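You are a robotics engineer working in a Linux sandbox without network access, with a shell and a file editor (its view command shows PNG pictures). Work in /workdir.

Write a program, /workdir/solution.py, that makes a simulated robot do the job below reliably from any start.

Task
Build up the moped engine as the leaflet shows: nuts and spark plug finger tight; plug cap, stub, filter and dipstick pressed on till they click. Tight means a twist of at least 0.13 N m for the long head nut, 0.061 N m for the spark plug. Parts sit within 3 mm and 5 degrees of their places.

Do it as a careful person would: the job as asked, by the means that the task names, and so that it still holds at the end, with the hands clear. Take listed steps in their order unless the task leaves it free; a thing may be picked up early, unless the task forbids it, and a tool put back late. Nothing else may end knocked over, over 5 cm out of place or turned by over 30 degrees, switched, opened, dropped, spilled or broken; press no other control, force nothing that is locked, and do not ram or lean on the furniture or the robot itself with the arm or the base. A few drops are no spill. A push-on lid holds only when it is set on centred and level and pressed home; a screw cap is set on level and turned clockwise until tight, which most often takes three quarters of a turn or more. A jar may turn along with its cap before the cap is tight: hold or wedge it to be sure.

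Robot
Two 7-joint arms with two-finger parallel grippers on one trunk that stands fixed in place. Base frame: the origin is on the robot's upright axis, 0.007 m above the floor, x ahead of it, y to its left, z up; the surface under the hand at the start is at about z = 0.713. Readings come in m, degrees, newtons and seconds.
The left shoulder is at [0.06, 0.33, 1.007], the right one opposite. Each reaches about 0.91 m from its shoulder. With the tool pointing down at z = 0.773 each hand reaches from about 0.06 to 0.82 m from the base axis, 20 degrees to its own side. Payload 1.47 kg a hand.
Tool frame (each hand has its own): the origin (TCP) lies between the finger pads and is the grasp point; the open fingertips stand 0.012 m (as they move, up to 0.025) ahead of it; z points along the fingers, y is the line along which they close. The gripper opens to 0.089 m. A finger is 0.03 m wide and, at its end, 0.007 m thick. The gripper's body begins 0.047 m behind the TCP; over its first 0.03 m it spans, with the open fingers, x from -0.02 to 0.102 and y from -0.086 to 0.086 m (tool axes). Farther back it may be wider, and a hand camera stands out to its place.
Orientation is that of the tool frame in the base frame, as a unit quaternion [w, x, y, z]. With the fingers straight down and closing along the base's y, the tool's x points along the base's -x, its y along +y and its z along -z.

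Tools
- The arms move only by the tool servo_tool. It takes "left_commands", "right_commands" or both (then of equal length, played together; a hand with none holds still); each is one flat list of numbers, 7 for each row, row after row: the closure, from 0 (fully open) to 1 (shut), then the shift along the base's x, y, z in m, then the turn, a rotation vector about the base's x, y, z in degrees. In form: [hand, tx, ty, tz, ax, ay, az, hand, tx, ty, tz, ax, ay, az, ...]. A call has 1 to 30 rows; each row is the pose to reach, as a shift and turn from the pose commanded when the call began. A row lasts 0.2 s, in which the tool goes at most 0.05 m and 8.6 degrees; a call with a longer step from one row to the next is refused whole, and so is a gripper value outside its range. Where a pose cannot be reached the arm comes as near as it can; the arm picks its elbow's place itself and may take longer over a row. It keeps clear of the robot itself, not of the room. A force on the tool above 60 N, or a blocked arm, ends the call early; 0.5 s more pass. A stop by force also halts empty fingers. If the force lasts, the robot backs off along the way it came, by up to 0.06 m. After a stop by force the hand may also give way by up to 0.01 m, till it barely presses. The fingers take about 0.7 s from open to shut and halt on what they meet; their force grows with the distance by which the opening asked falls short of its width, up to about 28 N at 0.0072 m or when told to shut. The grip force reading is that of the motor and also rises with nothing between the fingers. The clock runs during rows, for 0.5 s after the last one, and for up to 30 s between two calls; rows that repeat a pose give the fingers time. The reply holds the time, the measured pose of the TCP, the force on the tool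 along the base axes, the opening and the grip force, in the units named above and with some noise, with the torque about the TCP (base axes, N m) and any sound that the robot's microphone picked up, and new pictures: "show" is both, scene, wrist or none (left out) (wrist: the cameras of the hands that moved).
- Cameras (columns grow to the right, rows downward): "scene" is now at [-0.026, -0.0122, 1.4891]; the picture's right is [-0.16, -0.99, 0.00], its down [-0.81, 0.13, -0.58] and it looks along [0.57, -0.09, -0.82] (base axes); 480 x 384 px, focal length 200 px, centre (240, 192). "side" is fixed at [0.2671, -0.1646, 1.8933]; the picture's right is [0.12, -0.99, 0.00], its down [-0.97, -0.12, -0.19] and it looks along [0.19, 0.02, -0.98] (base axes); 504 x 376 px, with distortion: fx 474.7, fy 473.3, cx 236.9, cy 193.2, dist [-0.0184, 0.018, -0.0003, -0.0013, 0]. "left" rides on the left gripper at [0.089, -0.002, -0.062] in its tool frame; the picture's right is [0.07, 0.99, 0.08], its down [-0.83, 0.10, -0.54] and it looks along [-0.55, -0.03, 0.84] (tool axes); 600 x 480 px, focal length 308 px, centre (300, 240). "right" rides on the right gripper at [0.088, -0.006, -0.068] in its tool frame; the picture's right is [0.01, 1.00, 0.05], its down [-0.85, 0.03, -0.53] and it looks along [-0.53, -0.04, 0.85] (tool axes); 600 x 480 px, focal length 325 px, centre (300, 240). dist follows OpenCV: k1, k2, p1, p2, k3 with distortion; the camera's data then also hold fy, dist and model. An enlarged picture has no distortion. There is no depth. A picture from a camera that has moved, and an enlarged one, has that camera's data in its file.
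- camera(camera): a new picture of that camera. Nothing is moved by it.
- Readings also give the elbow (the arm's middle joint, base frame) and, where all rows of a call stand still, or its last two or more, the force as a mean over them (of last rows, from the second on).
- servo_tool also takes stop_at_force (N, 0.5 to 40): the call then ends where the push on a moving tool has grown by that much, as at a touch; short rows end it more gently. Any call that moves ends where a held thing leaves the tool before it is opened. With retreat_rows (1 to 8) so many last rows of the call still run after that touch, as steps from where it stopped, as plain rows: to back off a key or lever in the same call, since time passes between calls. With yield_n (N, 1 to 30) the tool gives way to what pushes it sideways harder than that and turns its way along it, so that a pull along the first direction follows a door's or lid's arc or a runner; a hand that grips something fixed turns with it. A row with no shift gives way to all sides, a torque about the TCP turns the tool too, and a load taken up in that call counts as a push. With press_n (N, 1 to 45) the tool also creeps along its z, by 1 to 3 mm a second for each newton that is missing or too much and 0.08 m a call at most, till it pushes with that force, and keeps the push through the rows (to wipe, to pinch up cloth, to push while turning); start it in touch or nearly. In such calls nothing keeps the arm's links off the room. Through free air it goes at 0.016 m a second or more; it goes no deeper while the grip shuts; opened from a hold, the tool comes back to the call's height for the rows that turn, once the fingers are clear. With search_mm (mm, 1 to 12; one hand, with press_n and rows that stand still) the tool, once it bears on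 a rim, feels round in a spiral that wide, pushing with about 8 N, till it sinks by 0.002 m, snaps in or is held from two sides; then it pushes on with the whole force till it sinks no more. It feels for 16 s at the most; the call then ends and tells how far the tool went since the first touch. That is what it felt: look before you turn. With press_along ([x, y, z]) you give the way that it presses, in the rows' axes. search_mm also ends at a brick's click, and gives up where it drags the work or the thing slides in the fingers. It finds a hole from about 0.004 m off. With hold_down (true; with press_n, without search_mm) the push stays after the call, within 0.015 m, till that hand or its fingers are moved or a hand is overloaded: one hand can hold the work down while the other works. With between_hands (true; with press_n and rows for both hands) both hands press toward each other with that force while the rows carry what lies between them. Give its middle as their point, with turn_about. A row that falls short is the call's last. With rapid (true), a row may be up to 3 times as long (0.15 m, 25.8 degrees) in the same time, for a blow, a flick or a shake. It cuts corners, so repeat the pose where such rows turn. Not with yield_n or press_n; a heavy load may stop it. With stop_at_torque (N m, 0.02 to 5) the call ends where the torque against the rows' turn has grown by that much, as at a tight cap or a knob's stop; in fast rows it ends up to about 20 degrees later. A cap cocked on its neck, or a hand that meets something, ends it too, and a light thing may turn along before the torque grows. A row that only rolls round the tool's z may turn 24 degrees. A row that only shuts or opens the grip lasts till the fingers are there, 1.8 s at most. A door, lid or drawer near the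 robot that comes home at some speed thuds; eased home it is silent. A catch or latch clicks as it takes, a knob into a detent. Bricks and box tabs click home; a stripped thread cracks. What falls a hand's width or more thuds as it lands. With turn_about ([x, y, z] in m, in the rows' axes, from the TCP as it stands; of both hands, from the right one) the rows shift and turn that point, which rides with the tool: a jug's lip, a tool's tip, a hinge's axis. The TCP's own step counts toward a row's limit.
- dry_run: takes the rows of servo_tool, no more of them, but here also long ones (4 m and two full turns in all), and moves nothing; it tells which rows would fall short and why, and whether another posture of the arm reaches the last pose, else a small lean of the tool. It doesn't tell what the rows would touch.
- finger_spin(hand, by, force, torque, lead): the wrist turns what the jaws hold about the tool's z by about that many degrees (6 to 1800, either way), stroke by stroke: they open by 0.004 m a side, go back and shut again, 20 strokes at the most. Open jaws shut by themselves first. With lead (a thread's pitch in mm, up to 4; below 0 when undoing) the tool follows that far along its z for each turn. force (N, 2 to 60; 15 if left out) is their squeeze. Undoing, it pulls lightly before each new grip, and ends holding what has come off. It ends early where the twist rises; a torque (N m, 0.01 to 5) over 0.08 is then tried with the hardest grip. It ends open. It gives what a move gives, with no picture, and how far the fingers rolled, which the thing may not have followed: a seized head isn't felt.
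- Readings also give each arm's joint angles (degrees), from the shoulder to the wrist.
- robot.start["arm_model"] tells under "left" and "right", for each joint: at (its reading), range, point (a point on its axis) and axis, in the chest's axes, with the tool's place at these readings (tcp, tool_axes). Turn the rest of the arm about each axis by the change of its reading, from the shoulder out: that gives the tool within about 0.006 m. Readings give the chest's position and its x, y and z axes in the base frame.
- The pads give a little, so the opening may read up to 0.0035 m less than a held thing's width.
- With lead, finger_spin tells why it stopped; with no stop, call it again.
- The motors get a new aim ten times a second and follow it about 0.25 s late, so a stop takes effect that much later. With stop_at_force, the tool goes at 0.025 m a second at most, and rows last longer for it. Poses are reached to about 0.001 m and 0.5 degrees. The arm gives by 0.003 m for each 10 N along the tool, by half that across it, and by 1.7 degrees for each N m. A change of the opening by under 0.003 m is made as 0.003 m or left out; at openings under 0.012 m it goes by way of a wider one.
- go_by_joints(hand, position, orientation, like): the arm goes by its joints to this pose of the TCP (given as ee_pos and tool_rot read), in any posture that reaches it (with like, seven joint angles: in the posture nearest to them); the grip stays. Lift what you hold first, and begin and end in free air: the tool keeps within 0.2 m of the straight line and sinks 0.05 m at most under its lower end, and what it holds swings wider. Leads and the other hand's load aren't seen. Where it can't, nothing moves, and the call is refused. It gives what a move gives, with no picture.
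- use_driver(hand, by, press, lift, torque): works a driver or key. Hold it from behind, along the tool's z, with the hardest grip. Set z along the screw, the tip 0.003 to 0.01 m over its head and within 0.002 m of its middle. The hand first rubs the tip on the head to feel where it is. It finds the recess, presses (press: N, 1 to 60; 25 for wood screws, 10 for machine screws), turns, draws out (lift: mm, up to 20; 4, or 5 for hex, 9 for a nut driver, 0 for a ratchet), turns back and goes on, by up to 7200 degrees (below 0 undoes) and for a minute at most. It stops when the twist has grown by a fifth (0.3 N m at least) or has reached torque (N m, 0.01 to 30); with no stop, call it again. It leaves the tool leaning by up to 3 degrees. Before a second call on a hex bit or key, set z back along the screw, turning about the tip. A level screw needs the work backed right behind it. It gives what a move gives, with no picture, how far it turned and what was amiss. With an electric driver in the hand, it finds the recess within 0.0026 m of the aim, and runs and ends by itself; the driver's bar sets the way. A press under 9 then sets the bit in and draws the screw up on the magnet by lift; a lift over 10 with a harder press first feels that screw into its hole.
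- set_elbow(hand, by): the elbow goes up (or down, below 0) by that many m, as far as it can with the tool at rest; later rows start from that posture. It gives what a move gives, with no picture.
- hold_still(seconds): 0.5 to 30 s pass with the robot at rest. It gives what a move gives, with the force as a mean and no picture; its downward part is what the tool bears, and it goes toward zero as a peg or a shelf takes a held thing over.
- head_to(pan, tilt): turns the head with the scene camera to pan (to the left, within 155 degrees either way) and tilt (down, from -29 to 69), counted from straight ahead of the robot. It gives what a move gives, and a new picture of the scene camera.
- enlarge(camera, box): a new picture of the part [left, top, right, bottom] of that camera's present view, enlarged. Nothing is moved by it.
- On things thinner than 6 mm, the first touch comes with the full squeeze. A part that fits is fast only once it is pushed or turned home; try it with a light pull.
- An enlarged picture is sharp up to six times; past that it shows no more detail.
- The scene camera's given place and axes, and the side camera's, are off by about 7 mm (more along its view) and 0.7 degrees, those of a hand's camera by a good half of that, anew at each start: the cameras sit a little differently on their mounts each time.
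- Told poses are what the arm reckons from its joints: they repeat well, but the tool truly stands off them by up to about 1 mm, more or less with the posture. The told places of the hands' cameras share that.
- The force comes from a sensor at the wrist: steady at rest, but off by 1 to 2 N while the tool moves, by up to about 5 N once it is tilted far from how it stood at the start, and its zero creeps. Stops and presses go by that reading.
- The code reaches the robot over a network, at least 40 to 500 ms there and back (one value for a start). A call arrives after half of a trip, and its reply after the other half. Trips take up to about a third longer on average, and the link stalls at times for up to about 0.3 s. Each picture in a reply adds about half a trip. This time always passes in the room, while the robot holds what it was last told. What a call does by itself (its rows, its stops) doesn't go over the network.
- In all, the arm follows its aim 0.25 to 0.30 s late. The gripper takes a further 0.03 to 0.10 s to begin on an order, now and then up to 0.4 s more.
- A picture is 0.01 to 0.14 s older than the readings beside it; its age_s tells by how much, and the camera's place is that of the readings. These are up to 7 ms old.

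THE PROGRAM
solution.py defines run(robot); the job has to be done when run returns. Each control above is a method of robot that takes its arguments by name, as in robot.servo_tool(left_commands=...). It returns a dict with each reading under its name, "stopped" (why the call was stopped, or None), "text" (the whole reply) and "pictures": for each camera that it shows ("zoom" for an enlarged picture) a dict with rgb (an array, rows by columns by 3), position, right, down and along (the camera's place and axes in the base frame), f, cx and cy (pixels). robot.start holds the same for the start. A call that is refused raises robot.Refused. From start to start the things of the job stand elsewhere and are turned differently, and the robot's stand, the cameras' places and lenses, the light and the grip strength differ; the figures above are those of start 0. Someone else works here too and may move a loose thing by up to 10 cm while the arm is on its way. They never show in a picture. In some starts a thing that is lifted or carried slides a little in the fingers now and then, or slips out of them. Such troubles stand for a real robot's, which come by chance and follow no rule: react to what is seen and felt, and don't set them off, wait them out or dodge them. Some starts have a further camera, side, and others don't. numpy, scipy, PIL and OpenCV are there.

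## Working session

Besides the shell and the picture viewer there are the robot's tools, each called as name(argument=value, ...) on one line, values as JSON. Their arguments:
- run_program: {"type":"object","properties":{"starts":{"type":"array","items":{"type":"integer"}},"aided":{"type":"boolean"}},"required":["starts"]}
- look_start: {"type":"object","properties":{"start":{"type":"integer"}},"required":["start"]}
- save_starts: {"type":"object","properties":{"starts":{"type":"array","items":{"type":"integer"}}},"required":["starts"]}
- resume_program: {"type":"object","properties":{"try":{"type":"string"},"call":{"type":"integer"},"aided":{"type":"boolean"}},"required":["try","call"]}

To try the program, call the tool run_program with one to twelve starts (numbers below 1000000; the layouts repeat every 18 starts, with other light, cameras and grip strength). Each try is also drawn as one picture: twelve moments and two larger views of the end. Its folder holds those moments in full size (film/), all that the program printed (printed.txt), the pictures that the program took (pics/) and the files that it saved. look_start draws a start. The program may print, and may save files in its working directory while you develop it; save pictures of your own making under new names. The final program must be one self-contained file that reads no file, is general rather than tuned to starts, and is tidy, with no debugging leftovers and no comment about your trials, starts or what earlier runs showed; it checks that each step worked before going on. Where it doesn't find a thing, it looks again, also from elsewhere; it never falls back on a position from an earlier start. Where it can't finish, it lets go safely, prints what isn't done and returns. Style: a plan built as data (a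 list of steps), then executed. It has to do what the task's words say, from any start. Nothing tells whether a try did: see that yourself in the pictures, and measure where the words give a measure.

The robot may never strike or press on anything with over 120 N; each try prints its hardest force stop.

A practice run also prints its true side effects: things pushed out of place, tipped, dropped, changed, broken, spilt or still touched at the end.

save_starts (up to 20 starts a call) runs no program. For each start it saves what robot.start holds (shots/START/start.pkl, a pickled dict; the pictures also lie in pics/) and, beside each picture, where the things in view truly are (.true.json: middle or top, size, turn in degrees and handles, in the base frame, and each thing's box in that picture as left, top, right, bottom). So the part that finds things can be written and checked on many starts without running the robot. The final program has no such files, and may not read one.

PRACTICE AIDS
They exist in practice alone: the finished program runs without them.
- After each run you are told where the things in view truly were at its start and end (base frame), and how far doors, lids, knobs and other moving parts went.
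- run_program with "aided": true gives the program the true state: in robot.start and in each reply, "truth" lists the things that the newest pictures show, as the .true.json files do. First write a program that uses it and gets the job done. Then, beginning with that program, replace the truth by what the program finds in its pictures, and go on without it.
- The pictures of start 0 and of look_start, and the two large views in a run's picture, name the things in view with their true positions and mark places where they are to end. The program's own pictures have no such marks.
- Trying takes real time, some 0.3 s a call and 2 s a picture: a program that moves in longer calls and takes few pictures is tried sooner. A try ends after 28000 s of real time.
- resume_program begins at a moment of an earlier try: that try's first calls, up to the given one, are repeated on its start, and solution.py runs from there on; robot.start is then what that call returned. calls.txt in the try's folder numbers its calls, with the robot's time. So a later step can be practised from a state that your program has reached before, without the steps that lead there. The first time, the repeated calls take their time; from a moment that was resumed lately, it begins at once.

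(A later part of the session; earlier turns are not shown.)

```bash
cd /workdir; cat > dev/lg.sh <<'E'
#!/bin/bash
# lg.sh run [from-regexp] [to-regexp]: compact log, one line per step
sed -n "/${2:-.}/,/${3:-^NEVER}/p" /workdir/runs/$1/log.txt | sed -E 's/n0*([0-9]+)_[0-9]+_//; s/ +/ /g; s/\[ /[/g; s/ \]/]/g; s/-0\.([] ])/0\1/g; s/\.([] ])/\1/g; s/\b0\./\./g; s/ \((left|right) hand\)//; s/, /,/g; s/row [0-9]+: //; s/fingers rolled: //; s/ \| strokes: [0-9]+//; s/ $//; s/REFUSED it found.*/REFUSED/; s/(hover [.0-9]+) .*/\1/; s/^ //' | tr '\n' ';' | sed 's/STEP/\nSTEP/g'; echo
E
bash dev/lg.sh 021_start18
```

```text
survey 42 69.0 1.042 [.539 -.0607 .713] 21;
STEP 0 base gasket call 42 t 69.0 real 125;locate .96 [-.2 .2 .3];plan .76 right 42;hover .93;gripped 58.0 [.2 .2 .8];grip .90 [.6 .1 .1] [-.4 -.5 -.6];engine .68 [-.1 .1 .2];[60] F;low 3.5 felt [.2 -.4 38.7];[61] F;pushed [1 -.1 35.9];engine .79 [.1 .3 .1];after .75 [.8 -.2 38.4] .7;
STEP 1 cylinder barrel call 65 t 135.6 real 178;locate .95 [.2 .6 .9];plan .09 right 0;hover .93;gripped 59.8 [.1 -.4 .3];grip .83 [-.1 0 -.7] [-.1 0 .3];engine .79 [0 .2 -.2];[83] F;low -3.5 felt [-.4 .2 36.4];pushed [-.2 .8 .6];engine .44 [0 .1 .7];after .82 [0 .1 .1] .6;
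STEP 2 copper head gasket call 88 t 171.0 real 217;locate .96 [-.3 .1 .3];plan .08 right 0;hover .96;gripped 58.0 [.1 .1 .2];grip .87 [.2 0 -.5] [-.5 0 .1];engine .85 [-.2 .3 .7];low 4.5 felt [.1 -.4 4.9];engine .78 [-.3 .2 .1];after .89 [.1 -.2 .9] .2;
STEP 3 cylinder head call 109 t 201.2 real 248;locate .89 [.1 -.3 0];plan .33 right 0;hover .84;gripped 59.8 [0 -.2 .3];grip .72 [1.4 .2 -.6] [-.1 -.2 .2];engine .76 [-.2 .1 .2];[127] F;low -3.5 felt [.3 .1 .5];pushed [.3 .2 .4];engine .27 [-.3 .4 .3];after .74 [.2 -.1 .7] .0;
STEP 4 washer call 132 t 232.0 real 287;locate .83 [-.3 .9 .7];plan .11 right 10;hover .74;gripped 15.0 [.4 -.1 -3.2];grip .72 [-.2 0 .2] [.4 2.4 0];engine .68 [-.2 .2 -.2];low 12.0 felt [-.1 -.1 12.3];engine .72 [-.1 .3 .5];after .73 [.2 .1 -.4] .3;
STEP 5 washer call 153 t 257.2 real 318;locate .78 [-.3 .9 .2];plan .11 right 10;hover .73;gripped 15.4 [.2 -.7 -3.2];grip .71 [-.3 0 -.4] [.2 2.6 0];engine .68 [-.3 .1 -.1];low 4.0 felt [-.1 0 4.2];engine .68 [-.2 .2 .1];after .73 [0 0 .5] .2;
STEP 6 washer call 175 t 283.0 real 345;locate .91 [-.3 .9 2.4];plan .11 right 10;hover .75;gripped 15.4 [.2 0 -2.5];grip .75 [.1 .1 -.6] [.3 2.2 0];engine .57 [-.1 .3 .4];low 11.5 felt [-.2 .1 11.4];engine .67 [-.2 .5 .5];after .65 [-.2 -.1 -.3] .3;
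STEP 7 washer call 196 t 308.3 real 368;locate .72 [-.4 .7 0];plan .11 right 10;hover .73;gripped 15.4 [-.1 .3 -3.4];grip .68 [0 .2 -.7] [.1 2.1 0];engine .71 [.1 0 -.3];low 4.5 felt [.1 .2 4.6];engine .67 [0 -.1 -.4];after .64 [.1 .1 -.5] .2;
STEP 8 head nut call 218 t 335.2 real 403;locate .68 [-.8 -.6 1.3];plan 2.0 right 10;hover .71;[227] F;gripped 15.0 [.1 .4 3];grip .91 [0 0 -.9] [.2 .1 -.1];engine .22 [3.2 -1.6 2.2];[238] F;low 2.5 felt [-.3 .7 6.2];engine .69 [-.1 0 -.2];after .47 [0 .2 6.1] .1;[248] 1180.0;[249] TIGHT | 915.0;spun [-.1 .2 -6.7];engine .65 [.3 0 -.1];after .50 [-.1 .2 .1] .2;
STEP 9 head nut call 251 t 518.7 real 578;locate .65 [-.3 -4.5 1.3];plan .82 right 54;hover .60;[262] F;gripped 15.0 [-.1 -.1 .4];[267] go_by_joints REFUSED;[268] go_by_joints REFUSED;grip .61 [.3 -.1 .9] [.5 2.2 -.4];engine .54 [-.4 .7 -1.3];[276] F;low 5.5 felt [-.3 -.4 7];engine .65 [.2 -.5 -.7];after .57 [.3 .1 7.4] .0;[286] 1150.0;[287] 900.0;[288] TIGHT | 30.0;spun [-.7 .4 -7.9];engine .64 [0 .9 .5];after .47 [0 0 .6] .1;
STEP 10 head nut call 290 t 724.5 real 774;locate .58 [-1.9 4.6 .5];plan .9 right 42;hover .57;[301] F;gripped 15.0 [.4 1 1.3];[306] go_by_joints REFUSED;[307] go_by_joints REFUSED;[309] go_by_joints REFUSED;grip .67 [.3 -.3 -.7] [-.5 -.4 .2];engine .46 [-.2 -.9 -.7];[314] F;[315] F;low 1.0 felt [.5 .3 17.9];grip .41 [.4 -.1 -.2] [0 .8 -.2];[317] SANK | went: [.0081,.0,-.0123];searched [9.5 .9 6.3];[319] heard: thud;engine .55 [.1 -1 .3];after .10 [.1 0 -1.2] .3;[327] TIGHT | 16.0;spun [-1.2 -.1 -.7];engine .70 [-.1 .3 -.3];after .07 [0 0 -3.3] .1;
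STEP 11 head nut call 329 t 806.2 real 837;locate .69 [1 -2.7 .7];plan 1.37 right 10;hover .64;[338] F;gripped 15.0 [.1 0 1.6];[342] go_by_joints REFUSED;grip .62 [.7 .3 -1.4] [-.1 .2 -.1];engine .29 [.2 -.5 -.2];[349] F;low 4.5 felt [-.2 0 7];engine .61 [-.1 -.2 -.6];after .50 [0 .2 6.3] .4;[359] 1180.0;[360] TIGHT | 924.0;spun [-.6 -.1 -7.1];engine .52 [.2 .2 -.6];after .47 [0 .1 .6] .1;
STEP 12 spark plug call 362 t 987.9 real 986;locate .37 [-.3 -8.5 .5];locate .70 [-.3 0 1.1];plan .78 right 42;hover .70;[382] F;gripped 11.8 [-.1 .4 1];grip .61 [-.6 -.2 .2] [.1 -1.2 0];engine .51 [-.1 .3 -1.1];[392] F;low 1.5 felt [0 -.5 7];engine .58 [.3 -.8 -.7];after .61 [0 0 7.4] .1;[402] 970.0;[403] TIGHT | 736.0;spun [-.5 .5 -6.8];engine .61 [0 -.3 -.8];after .42 [.1 -.1 .8] .3;
STEP 13 plug cap call 405 t 1168.5 real 1247;locate .97 [-.2 .3 .3];plan .87 right 30;hover .96;gripped 20.4 [.3 .2 .1];grip .88 [.1 .2 -.3] [.3 -.2 -.2];engine .30 [0 -.5 -.5];[423] F;low -3.5 felt [.3 .2 13.9];[424] F;pushed [.3 .2 13.8];engine .53 [.4 -.6 -.7];after .88 [0 0 14.9] .3;[433] F;pressed 10 [.2 .5 .5] [-1.51 -1.46 9.07];pressed 20 [.1 .3 .3] [-3.36 -2.46 18.19];pressed 30 [1.2 1.3 -1] [-4.74 -3.13 27.51];pressed 45 [1.8 1.5 -1] [-9.58 -6.15 43.14];engine .63 [.6 -.7 .1];after .81 [.2 .1 13.3] .7;
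STEP 14 intake stub call 439 t 1224.5 real 1332;locate .82 [-.3 .9 .2];plan .31 right 10;hover .79;gripped 35.7 [.1 .4 -.1];grip .57 [-.4 -.1 -.1] [.1 -.3 0];engine .15 [.2 .1 0];[458] F;low -1.5 felt [.1 .6 5.4];[459] F;pushed [.5 .4 5.8];engine .28 [.1 -.3 .4];after .74 [-.2 .1 1.7] .5;[467] F | heard: snap;pressed 10 [.4 .2 -1.3] [-3.59 -1.41 9.16];pressed 20 [.3 .2 -1.3] [-7.84 -3.48 18.86];pressed 30 [.3 .2 -1.4] [-13.04 -5.68 29.06];pressed 45 [.3 .2 -1.4] [-20.45 -8.99 43.51];[472] the held thing left the tool;TROUBLE the right arm stopped: stopped in the held thing left the tool; the commanded pose is now the measured one;locate .76 [.1 .3 -1.4];plan .12 right 10;hover .74;gripped 35.4 [-.2 .2 .2];[484] heard: pop;grip .56 [-.3 -.1 .1] [.1 -.3 -.1];engine .13 [.2 -.3 0];[490] F;low -2.0 felt [-.4 .1 4.4];engine .30 [-.1 -.5 .3];after .75 [-.3 .1 1.3] .4;[498] F;[499] heard: snap;pressed 10 [0 .2 -1.1] [-3.46 -2.11 8.85];pressed 20 [0 .2 -1.2] [-9.28 -4.39 19.06];pressed 30 [0 .2 -1.2] [-14.51 -6.45 29.27];pressed 45 [0 .2 -1.2] [-21.94 -9.41 43.86];[503] the held thing left the tool;TROUBLE the right arm stopped: stopped in the held thing left the tool; the commanded pose is now the measured one;locate .75 [.5 .4 -1.2];plan .13 right 10;hover .73;gripped 35.4 [-.3 -.2 .2];[514] heard: pop;grip .58 [-.8 -.3 -.2] [.1 -.4 0];engine .15 [.4 -.2 0];[520] F;low -1.5 felt [.1 .7 4.3];engine .31 [0 -.4 .2];after .77 [-.2 .1 1] .2;[528] F;[529] the held thing left the tool | heard: snap;TROUBLE the right arm stopped: stopped in the held thing left the tool; the commanded pose is now the measured one;TROUBLE gave up ['steps','do'];
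```

```bash
cd /workdir && ls src dev && wc -l src/*.py && cat src/10_geometry.py src/20_shapes.py
```

```text
dev:
base0.py
build.py
cal0.py
fake.py
fitparts.py
harness.py
kin0.py
lg.sh
load.py
m_first.py
m_nut.py
m_servo.py
m_x.py
notes.py
par.sh
shapefit.py
sheet.py
show.py
spy.sh
state.py
t_base.py
t_find.py
t_gask.py
t_map.py
t_one.py
t_plan.py
t_size.py
t_wood.py
truth.py
x_survey.py

src:
10_geometry.py
20_shapes.py
30_views.py
35_fitting.py
40_parts.py
50_bench.py
60_body.py
70_arm.py
80_plan.py
90_job.py
   67 src/10_geometry.py
  117 src/20_shapes.py
  172 src/30_views.py
   96 src/35_fitting.py
  102 src/40_parts.py
  223 src/50_bench.py
  133 src/60_body.py
  232 src/70_arm.py
   37 src/80_plan.py
  336 src/90_job.py
 1515 total
import itertools
from collections import namedtuple
from contextlib import suppress
from functools import cached_property, lru_cache

import cv2
import numpy as np
from numpy.linalg import inv, norm
from scipy import ndimage
from scipy.optimize import least_squares
from scipy.sparse.csgraph import dijkstra
from scipy.spatial.transform import Rotation

MM = 0.001
X, Y, Z = np.eye(3)


class Trouble(Exception):
    """An action did not work out; the step that it belongs to may be tried again."""


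# ---------------------------------------------------------------- poses (4 x 4 matrices)

def unit(v):
    v = np.asarray(v, float)
    return v / np.maximum(norm(v, axis=-1, keepdims=True), 1e-12)


def pose(axes=np.eye(3), origin=(0, 0, 0)):
    T = np.eye(4)
    T[:3, :3], T[:3, 3] = axes, origin
    return T


def shift(*by):
    return pose(origin=np.ravel(by))


def turn(axis, degrees):
    return pose(Rotation.from_rotvec(unit(axis) * degrees, degrees=True).as_matrix())


def about(point, T):
    """The motion T, taken about a point instead of the origin."""
    return shift(point) @ T @ shift(-np.asarray(point))


def apply(T, points):
    return np.asarray(points) @ T[:3, :3].T + T[:3, 3]


def turn_between(A, B):
    """Rotation vector (degrees, base axes) that takes pose A's axes to pose B's."""
    return Rotation.from_matrix(B[..., :3, :3] @ np.swapaxes(A[..., :3, :3], -1, -2)).as_rotvec(degrees=True)


def angle(a, b):
    return np.degrees(np.arccos(np.clip(np.sum(unit(a) * unit(b), axis=-1), -1, 1)))


def heading(v):
    return np.degrees(np.arctan2(v[1], v[0]))


DOWN = turn(Y, 180)


# ---------------------------------------------------------------- shapes

def disc(radius, z, sides=32, at=(0, 0)):
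    a = (np.arange(sides) + 0.5) * 2 * np.pi / sides
    return np.c_[at[0] + radius * np.cos(a), at[1] + radius * np.sin(a), np.full(sides, z)]


def slab(length, width, z, corner=0, at=(0, 0)):
    """Outline of a rectangle with rounded corners."""
    ring = disc(1, z, 20 if corner else 4)
    ring[:, :2] = at + corner * ring[:, :2] + np.sign(ring[:, :2]) * (length / 2 - corner, width / 2 - corner)
    return ring


def lathe(*profile, sides=32, at=(0, 0)):
    """A solid is a stack of convex outlines; this one is turned from (radius, height) pairs."""
    return np.array([disc(r, z, sides, at) for r, z in profile])


def block(length, width, low, high, corner=0, at=(0, 0)):
    return np.array([slab(length, width, z, corner, at) for z in (low, high)])


def beyond_corner(a, b):
    return np.hypot(np.maximum(a, 0), np.maximum(b, 0)) + np.minimum(np.maximum(a, b), 0)


class Shape:
    """Solids whose edges show, bulk that only hides and blocks, and flat marks such as the mouths of holes."""

    def __init__(self, solids=(), bulk=(), marks=(), size=1.0):
        solids, bulk, marks = ([size * s for s in group] for group in (solids, bulk, marks))
        edges = [e for s in solids for e in self.solid_edges(s)] + [self.mark_edges(m) for m in marks]
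        edges = np.concatenate([np.stack(e, -2).reshape(-1, 4, 3) for e in edges] + [np.zeros((0, 4, 3))])
        self.tail, self.head, self.one_side, self.other_side = edges.transpose(1, 0, 2)
        bend = angle(self.one_side, self.other_side)
        self.is_mark = np.arange(len(edges)) >= len(edges) - sum(map(len, marks))
        self.is_crease = (bend > 38) | self.is_mark
        self.pieces = [s[i:i + 2] for s in solids + bulk for i in range(len(s) - 1)
                       if norm(s[i].mean(0) - s[i + 1].mean(0)) > 1e-5]
        self.corners = np.concatenate([p.reshape(-1, 3) for p in self.pieces])
        self.middle = (self.corners.min(0) + self.corners.max(0)) / 2
        self.radius = norm(self.corners - self.middle, axis=1).max()

    @staticmethod
    def faces(solid):
        """Outward normals of the bottom, of each band of sides, and of the top."""
        ahead = np.roll(solid, -1, 1) - solid
        up = np.broadcast_to(unit(np.cross(solid[0], ahead[0]).sum(0)), solid[:1].shape)
        return np.concatenate([-up, unit(np.cross(ahead[:-1], np.diff(solid, axis=0))), up])

    def solid_edges(self, solid):
        faces = self.faces(solid)
        return [(solid, np.roll(solid, -1, 1), faces[:-1], faces[1:]),
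                (solid[:-1], solid[1:], np.roll(faces[1:-1], 1, 1), faces[1:-1])]

    def mark_edges(self, ring):
        up = self.faces(ring[None])[-1]
        return ring, np.roll(ring, -1, 0), up, up

    @cached_property
    def planes(self):
        normals, offsets = [], []
        for piece in self.pieces:
            bottom, sides, top = self.faces(piece)
            normals.append(np.r_[bottom[:1], sides, top[:1]])
            offsets.append(np.sum(normals[-1] * np.r_[piece[0, :1], piece[0], piece[1, :1]], 1))
        return np.concatenate(normals), np.concatenate(offsets), np.cumsum([0] + [len(n) for n in normals[:-1]])

    @cached_property
    def boxes(self):
        """Each piece wrapped in a box with rounded corners: its centre, axes, half sizes and corner radius."""
        boxes = []
        for piece in self.pieces:
            across, up = unit(piece[0, 0] - piece[0, -1]), unit(piece[1].mean(0) - piece[0].mean(0))
            centre, axes = piece.mean((0, 1)), np.c_[np.cross(across, up), across, up]
            extent = abs((piece.reshape(-1, 3) - centre) @ axes)
            corner = (extent.max(0)[:2].sum() - extent[:, :2].sum(1).max()) / (2 - np.sqrt(2))
            boxes.append((centre, axes, extent.max(0), corner))
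        return boxes

    def distance(self, points):
        least = np.full(len(points), np.inf)
        for centre, axes, half, corner in self.boxes:
            x, y, z = (abs((points - centre) @ axes) - half).T
            least = np.minimum(least, beyond_corner(beyond_corner(x + corner, y + corner) - corner, z))
        return least

    def hides(self, points, eye, margin=-0.12 * MM):
        """Which of the points lie in or behind the shape, grown by the margin, as seen from the eye."""
        hidden = norm(np.cross(self.middle - eye, unit(points - eye)), axis=1) < self.radius + margin
        if not hidden.any():
            return hidden
        normals, offsets, firsts = self.planes
        outside = points[hidden] @ normals.T - offsets - margin
        rate = (eye - points[hidden]) @ normals.T
        crossing = -outside / np.where(abs(rate) < 1e-12, 1e-12, rate)
        enters = np.maximum.reduceat(np.where(rate < 0, crossing, 0), firsts, axis=1)
        leaves = np.minimum.reduceat(np.where(rate >= 0, crossing, 1), firsts, axis=1)
        hidden[hidden] = (np.maximum(enters, 0) < leaves).any(1)
        return hidden

    def contour(self, eye, count):
        """Evenly spread points on the edges that show from the eye: the points and their edges' directions."""
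        sight = eye - self.tail
        one, other = np.sum(self.one_side * sight, 1) > 0, np.sum(self.other_side * sight, 1) > 0
        span = self.head - self.tail
        length = norm(np.cross(span, unit(sight)), axis=1) * ((one != other) | (one & self.is_crease))
        length *= 1 + self.is_mark
        ends = np.cumsum(length + 1e-15)
        along = (np.arange(count) + 0.5) / count * ends[-1]
        edge = np.searchsorted(ends, along)
        points = self.head[edge] - span[edge] * ((ends[edge] - along) / (length[edge] + 1e-15))[:, None]
        seen = ~self.hides(points, eye)
        return points[seen], unit(span[edge[seen]])
```

```bash
cd /workdir && cat src/70_arm.py src/80_plan.py
```

```text
# ---------------------------------------------------------------- moving an arm

class Slipped(Trouble):
    """What the hand held has left it."""


class Refusal(Trouble):
    """The robot would not do as it was asked."""


def between(A, B, share):
    """The pose that far along the straight way from A to B."""
    change = Rotation.from_rotvec(share * turn_between(A, B), degrees=True).as_matrix()
    return pose(change @ A[:3, :3], A[:3, 3] + share * (B - A)[:3, 3])


def closure(gap):
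    return float(np.clip(1 - gap / FULL_GAP, 0, 1))


class Arm:
    """One arm with its hand and camera: what it last read, and the ways to move it."""

    def __init__(self, robot, bench, name):
        self.robot, self.bench, self.name, self.side = robot, bench, name, 1 if name == "left" else -1
        start = robot.start
        self.chain = Chain(start["arm_model"][name], pose(np.transpose(start["chest axes"]), start["chest position"]))
        self.read(start)
        self.lens = start["pictures"][name]
        self.mounts, self.fix = [inv(self.tool) @ told_pose(self.lens)], np.eye(4)
        self.eye = tuple(self.mounts[0][:3, 3])
        self.aim, self.closure, self.clicks = self.tool, closure(self.gap), 0
        self.held = self.grip = self.other = None

    def read(self, reply):
        self.reply = reply
        self.joints, self.force, self.torque, self.gap, (w, x, y, z), position = (
            np.array(reply[f"{self.name}_{key}"])[()]
            for key in ("joint angles", "wrist_force", "torque", "finger_gap", "tool_rot", "ee_pos"))
        self.force = np.array(reply.get(f"{self.name}_mean force", self.force))
        self.tool = pose(Rotation.from_quat([x, y, z, w]).as_matrix(), position)

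    def call(self, control, aim=None, **arguments):
        """Runs a control, and keeps track of the commanded pose, round which the measured one scatters."""
        try:
            self.read(getattr(self.robot, control)(**arguments))
        except self.robot.Refused as refusal:
            raise Refusal(f"the {self.name} arm refused: {refusal}")
        arrived = aim is not None and not self.reply["stopped"] and norm((aim - self.tool)[:3, 3]) < 2 * MM
        self.aim = between(aim, self.tool, 0.4) if arrived else self.tool
        self.clicks += str(self.reply.get("heard")).count("click")
        if self.held:
            self.held.pose = self.tool @ self.grip
        return self.reply["stopped"]

    # ---- looking

    @property
    def mount(self):
        """The camera's told pose in the tool frame."""
        mounts = np.array(self.mounts)
        return pose(Rotation.from_matrix(mounts[:, :3, :3]).mean().as_matrix(), mounts[:, :3, 3].mean(0))

    def look(self, points=None):
        """A view from where the hand is: the whole picture, or as much of it as shows the points."""
        if points is None:
            picture = self.robot.camera(camera=self.name)["pictures"][self.name]
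        else:
            whole = View(self.lens, self.tool @ self.mount @ self.fix)
            pixels = whole.project(points)
            half = whole.size * np.clip((np.ptp(pixels, axis=0) / whole.size).max(), 0.2, 1) / 2
            middle = ((pixels.min(0) + pixels.max(0)) / 2).clip(half, whole.size - half)
            box = np.r_[middle - half, middle + half].round(2).tolist()
            picture = self.robot.enlarge(camera=self.name, box=box)["pictures"]["zoom"]
        self.mounts.append(inv(self.tool) @ told_pose(picture))
        self.tool = told_pose(picture) @ inv(self.mount)
        return View(picture, told_pose(picture) @ self.fix, [Thing(finger_shape(self.gap), self.tool)])

    # ---- room to move

    def hand(self, gap, part=None, grip=None):
        """The hand, with a part in it, as balls in the tool frame."""
        group = hand_balls(round(gap, 4), self.eye)
        if part is None:
            return group
        load = balls(part.shape.corners.min(0) / MM, part.shape.corners.max(0) / MM + 8 * Z, 4)
        return np.r_[group, carried(grip[None], load)[0]]

    def link_crowding(self, joints):
        """How near the arm's links come to the room and to the other arm, for each link in each posture."""
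        links, other = self.chain.links(joints), self.other
        others = np.r_[other.chain.links(other.joints[None])[0, :, :4], [[*apply(other.tool, -0.07 * Z), 0.11]]]
        gaps = norm(links[:, :, None, :3] - others[:, :3], axis=3) - others[:, 3] - links[:, :, None, 3]
        return np.maximum(self.bench.crowding(links, [self.held]), 1 - gaps.min(2) / 0.15)

    def postures(self, ways):
        """For each way, a list of tool poses, the easiest joint angles to begin it in, and how hard it is then."""
        ways = np.array(ways)
        index, first = self.chain.postures(ways[:, 0])
        joints, hardness = first, np.zeros(len(index))
        for k in range(ways.shape[1] if len(index) else 0):
            joints, reached = self.chain.solve(ways[index, k], joints)
            hardness = np.max([hardness, self.chain.strain(joints), self.link_crowding(joints).max(1), ~reached], 0)
        cost = np.where(hardness < 0.8, hardness ** 2, np.inf)
        cost += abs(first[:, 2]) / 500 + abs(first[:, 4]) / 1000 + abs(first - self.joints).max(1, initial=0) / 1500
        chosen, costs = np.zeros((len(ways), 7)), np.full(len(ways), np.inf)
        order = np.argsort(-cost)
        chosen[index[order]], costs[index[order]] = first[order], cost[order]
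        return chosen, costs

    def costs(self, ways, gap, but=()):
        """How awkward each of the ways is for the hand, so far open, and for the arm; infinite if impossible."""
        ways, hand = np.array(ways), self.hand(gap)
        costs, live = np.zeros(len(ways)), np.arange(len(ways))
        for poses in ways.transpose(1, 0, 2, 3)[::-1]:
            costs[live] = np.maximum(costs[live], self.bench.crowding(carried(poses[live], hand), but).max(1))
            live = live[costs[live] < 0.85]
        total = np.full(len(ways), np.inf)
        if len(live):
            total[live] = costs[live] ** 2 + self.postures(ways[live])[1]
        return total

    def lifted(self, joints):
        """Postures with the hand higher than in this one, and nearer to the shoulder where it has to be."""
        T = self.chain.forward(joints[None])[0][0]
        inward = unit((self.chain.shoulder - T[:3, 3]) * (1, 1, 0))
        found = []
        for rise in (0.06, 0.16, max(0.22, self.bench.height + 0.4 - T[2, 3])):
            targets = np.array([shift(rise * Z + by * inward) @ T for by in (0, 0.04, 0.1, 0.18, -0.08)])
            options, reached = self.chain.solve(targets, np.tile(joints, (len(targets), 1)), swivel=0)
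            found += list(options[reached & (self.chain.strain(options) < 0.75)][:1])
        return found

    def route(self, goal):
        """Postures that lead to the goal through free air."""
        hand = self.hand(self.gap, self.held, self.grip).copy()
        hand[:, 4] = 50 * MM

        def crowding(joints):
            poses = self.chain.forward(joints)[0]
            return np.c_[self.link_crowding(joints), self.bench.crowding(carried(poses, hand), [self.held]).max(1)]

        allowed = np.maximum(crowding(np.array([self.joints, goal])).max(0) + 0.02, 0.5)
        near, far = self.lifted(self.joints), self.lifted(goal)
        nodes = [self.joints, goal, *near, *far]
        for one, other in itertools.permutations(near[-1:] + far[-1:], 2):
            nodes += [np.r_[one[:4], other[4:]], np.r_[other[0], one[1:]]]
        for end, swing in itertools.product((self.joints, goal), (self.joints[0], goal[0], 25, 50)):
            nodes.append(np.r_[swing, -30, 0, 115, end[4:]])
        nodes = np.array(nodes)
        lengths = abs(nodes[:, None] - nodes).max(2) + 0.2 * norm(nodes[:, None] - nodes, axis=2) + 40
        clear = set()
        while True:
            onward = dijkstra(lengths, indices=1, return_predecessors=True)[1]
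            if onward[0] < 0:
                raise Trouble(f"the {self.name} arm has no free way")
            path = [0]
            while path[-1] != 1:
                a, b = path[-1], onward[path[-1]]
                steps = np.linspace(nodes[a], nodes[b], int(lengths[a, b] / 5))
                if (a, b) not in clear and (crowding(steps) > allowed).any():
                    lengths[a, b] = lengths[b, a] = np.inf
                    break
                clear.add((a, b))
                path.append(b)
            else:
                return nodes[path[1:]]

    # ---- moves

    def swing(self, goal, splits=4):
        """Goes to a posture by the joints; in halves if that is refused or the tool would stray far on the way."""
        poses = self.chain.forward(np.linspace(self.joints, goal, 15))[0]
        places = poses[:, :3, 3]
        if (norm(places - np.linspace(places[0], places[-1], 15), axis=1).max() < 0.16
                and places[:, 2].min() > places[[0, -1], 2].min() - 0.035):
            x, y, z, w = Rotation.from_matrix(poses[-1, :3, :3]).as_quat().tolist()
            with suppress(Refusal):
                return self.check(self.call("go_by_joints", poses[-1], hand=self.name, position=places[-1].tolist(),
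                                            orientation=[w, x, y, z], like=goal.tolist()))
        if not splits:
            raise Trouble(f"the {self.name} arm found no way")
        self.swing((self.joints + goal) / 2, splits - 1)
        self.swing(goal, splits - 1)

    def travel(self, *way):
        """Goes through free air to the first of these poses, in a posture that suits the later ones too."""
        (goal,), (cost,) = self.postures([way])
        if np.isinf(cost):
            raise Trouble(f"the place is out of the {self.name} arm's reach")
        for joints in self.route(goal):
            self.swing(joints)

    def park(self):
        spot = shift(0.24, 0.32 * self.side, 1.15) @ turn(Z, 180) @ DOWN
        if norm(spot - self.tool) > 0.05:
            self.travel(spot)

    def check(self, stopped):
        if self.held and (self.gap < 3 * MM or "left the tool" in str(stopped)):
            raise Slipped(f"the {self.held.kind.name} slipped out")
        if stopped:
            raise Trouble(f"the {self.name} arm stopped: {stopped}")

    def servo(self, poses, **options):
        rows = [[self.closure, *(T - self.aim)[:3, 3], *turn_between(self.aim, T)] for T in poses]
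        options[f"{self.name}_commands"] = np.ravel(rows).round(5).tolist()
        return self.call("servo_tool", poses[-1], **options)

    def line(self, goal, speed):
        rows = max(norm((goal - self.aim)[:3, 3]) / (0.2 * speed), norm(turn_between(self.aim, goal)) / 7, 1)
        return [between(self.aim, goal, share) for share in np.linspace(0, 1, min(int(np.ceil(rows)), 30) + 1)[1:]]

    def move(self, goal, speed=0.12):
        self.check(self.servo(self.line(goal, speed)))

    def feel(self, goal, force=5, speed=0.025):
        """Goes straight toward a pose, and tells whether something was in the way."""
        stopped = self.servo(self.line(goal, speed), stop_at_force=force)
        self.check(stopped if "left the tool" in str(stopped) else None)
        return bool(stopped)

    def bear_down(self, force, rows, **options):
        """Creeps downward till the hand pushes with that force."""
        stopped = self.servo([self.aim] * rows, press_n=force, press_along=[0, 0, -1], **options)
        self.check(stopped if "left the tool" in str(stopped) else None)

    def set_gap(self, gap):
        self.closure = closure(gap)
        self.servo([self.aim])


# ---------------------------------------------------------------- the plan (mm in the engine's frame)

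# How a part is held: at which heights, how wide it is there, how far the fingertips reach past that,
# how far the hand may lean (degrees), and how far the grip lies from the middle toward the leaning hand.
Hold = namedtuple("Hold", "heights width depth lean aside", defaults=[0])

# A part is screwed with the fingertips at that height on it, on a thread of that pitch, up to that twist (N m).
Screw = namedtuple("Screw", "height pitch torque")

# A part is pressed on its top, which lies at that height, till it clicks.
Press = namedtuple("Press", "height")

# seat: where the part ends; mouth: the height at which it meets what it goes onto;
# loose: how far above its seat it is guided well enough to be let go; push: the force (N) that may be used
# to get it there; fasten: what is done to it then.
Step = namedtuple("Step", "kind hold seat mouth loose push fasten", defaults=[None])

PLAN = [
    Step(BASE_GASKET, Hold([0.75], 58, 5, 54, 13), (0, 0, DECK), STUD_TOP, 8, 25),
    Step(BARREL, Hold([58], 60, 8, 30), (0, 0, 101.5), STUD_TOP, 2, 25),
    Step(HEAD_GASKET, Hold([0.75], 58, 4, 20), (0, 0, 167.5), STUD_TOP, 9, 8),
    Step(HEAD, Hold([14], 60, 7, 30), (0, 0, 169), STUD_TOP, 3, 15),
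    *(Step(WASHER, Hold([2], 15.3, 2, 10), (*stud, 191), STUD_TOP, 12, 8) for stud in STUDS),
    *(Step(NUT, Hold([16, 20], 15, 7, 55), (*stud, 195), STUD_TOP, 8, 8, Screw(11, 1, 0.2)) for stud in STUDS),
    Step(PLUG, Hold([48, 54], 12, 7, 55), (0, 0, 178), 191, 8, 8, Screw(46, 1.25, 0.12)),
    Step(CAP, Hold([18, 24], 20.4, 9, 55), (0, 0, 215), 244, 10, 8, Press(44)),
    Step(STUB, Hold([16], 36, 4, 20), (*INTAKE, 80.4), CASE_TOP, 5, 8, Press(29)),
    Step(DIPSTICK, Hold([40, 46], 21.2, 8, 55), (*OIL_HOLE, 60), CASE_TOP, 10, 8, Press(49)),
    Step(FILTER, Hold([34], 43.8, 9, 30), (*INTAKE, 99.8), 109.4, 5, 8, Press(46)),
]

# Tool poses from which the left hand surveys the table, as x, y, z, yaw and lean; the right hand mirrors them.
SURVEY = [(0.36, 0.42, 1.05, 180, 35), (0.6, 0.42, 1.05, 180, 35), (0.66, 0.12, 1.08, 180, 38),
          (0.38, 0.1, 1.05, 180, 28), (0.5, 0.2, 1.05, 100, 10), (0.45, 0.24, 1.08, 20, 5),
          (0.5, 0.22, 1.05, 260, 0), (0.58, 0.03, 1.08, 230, 20)]
```

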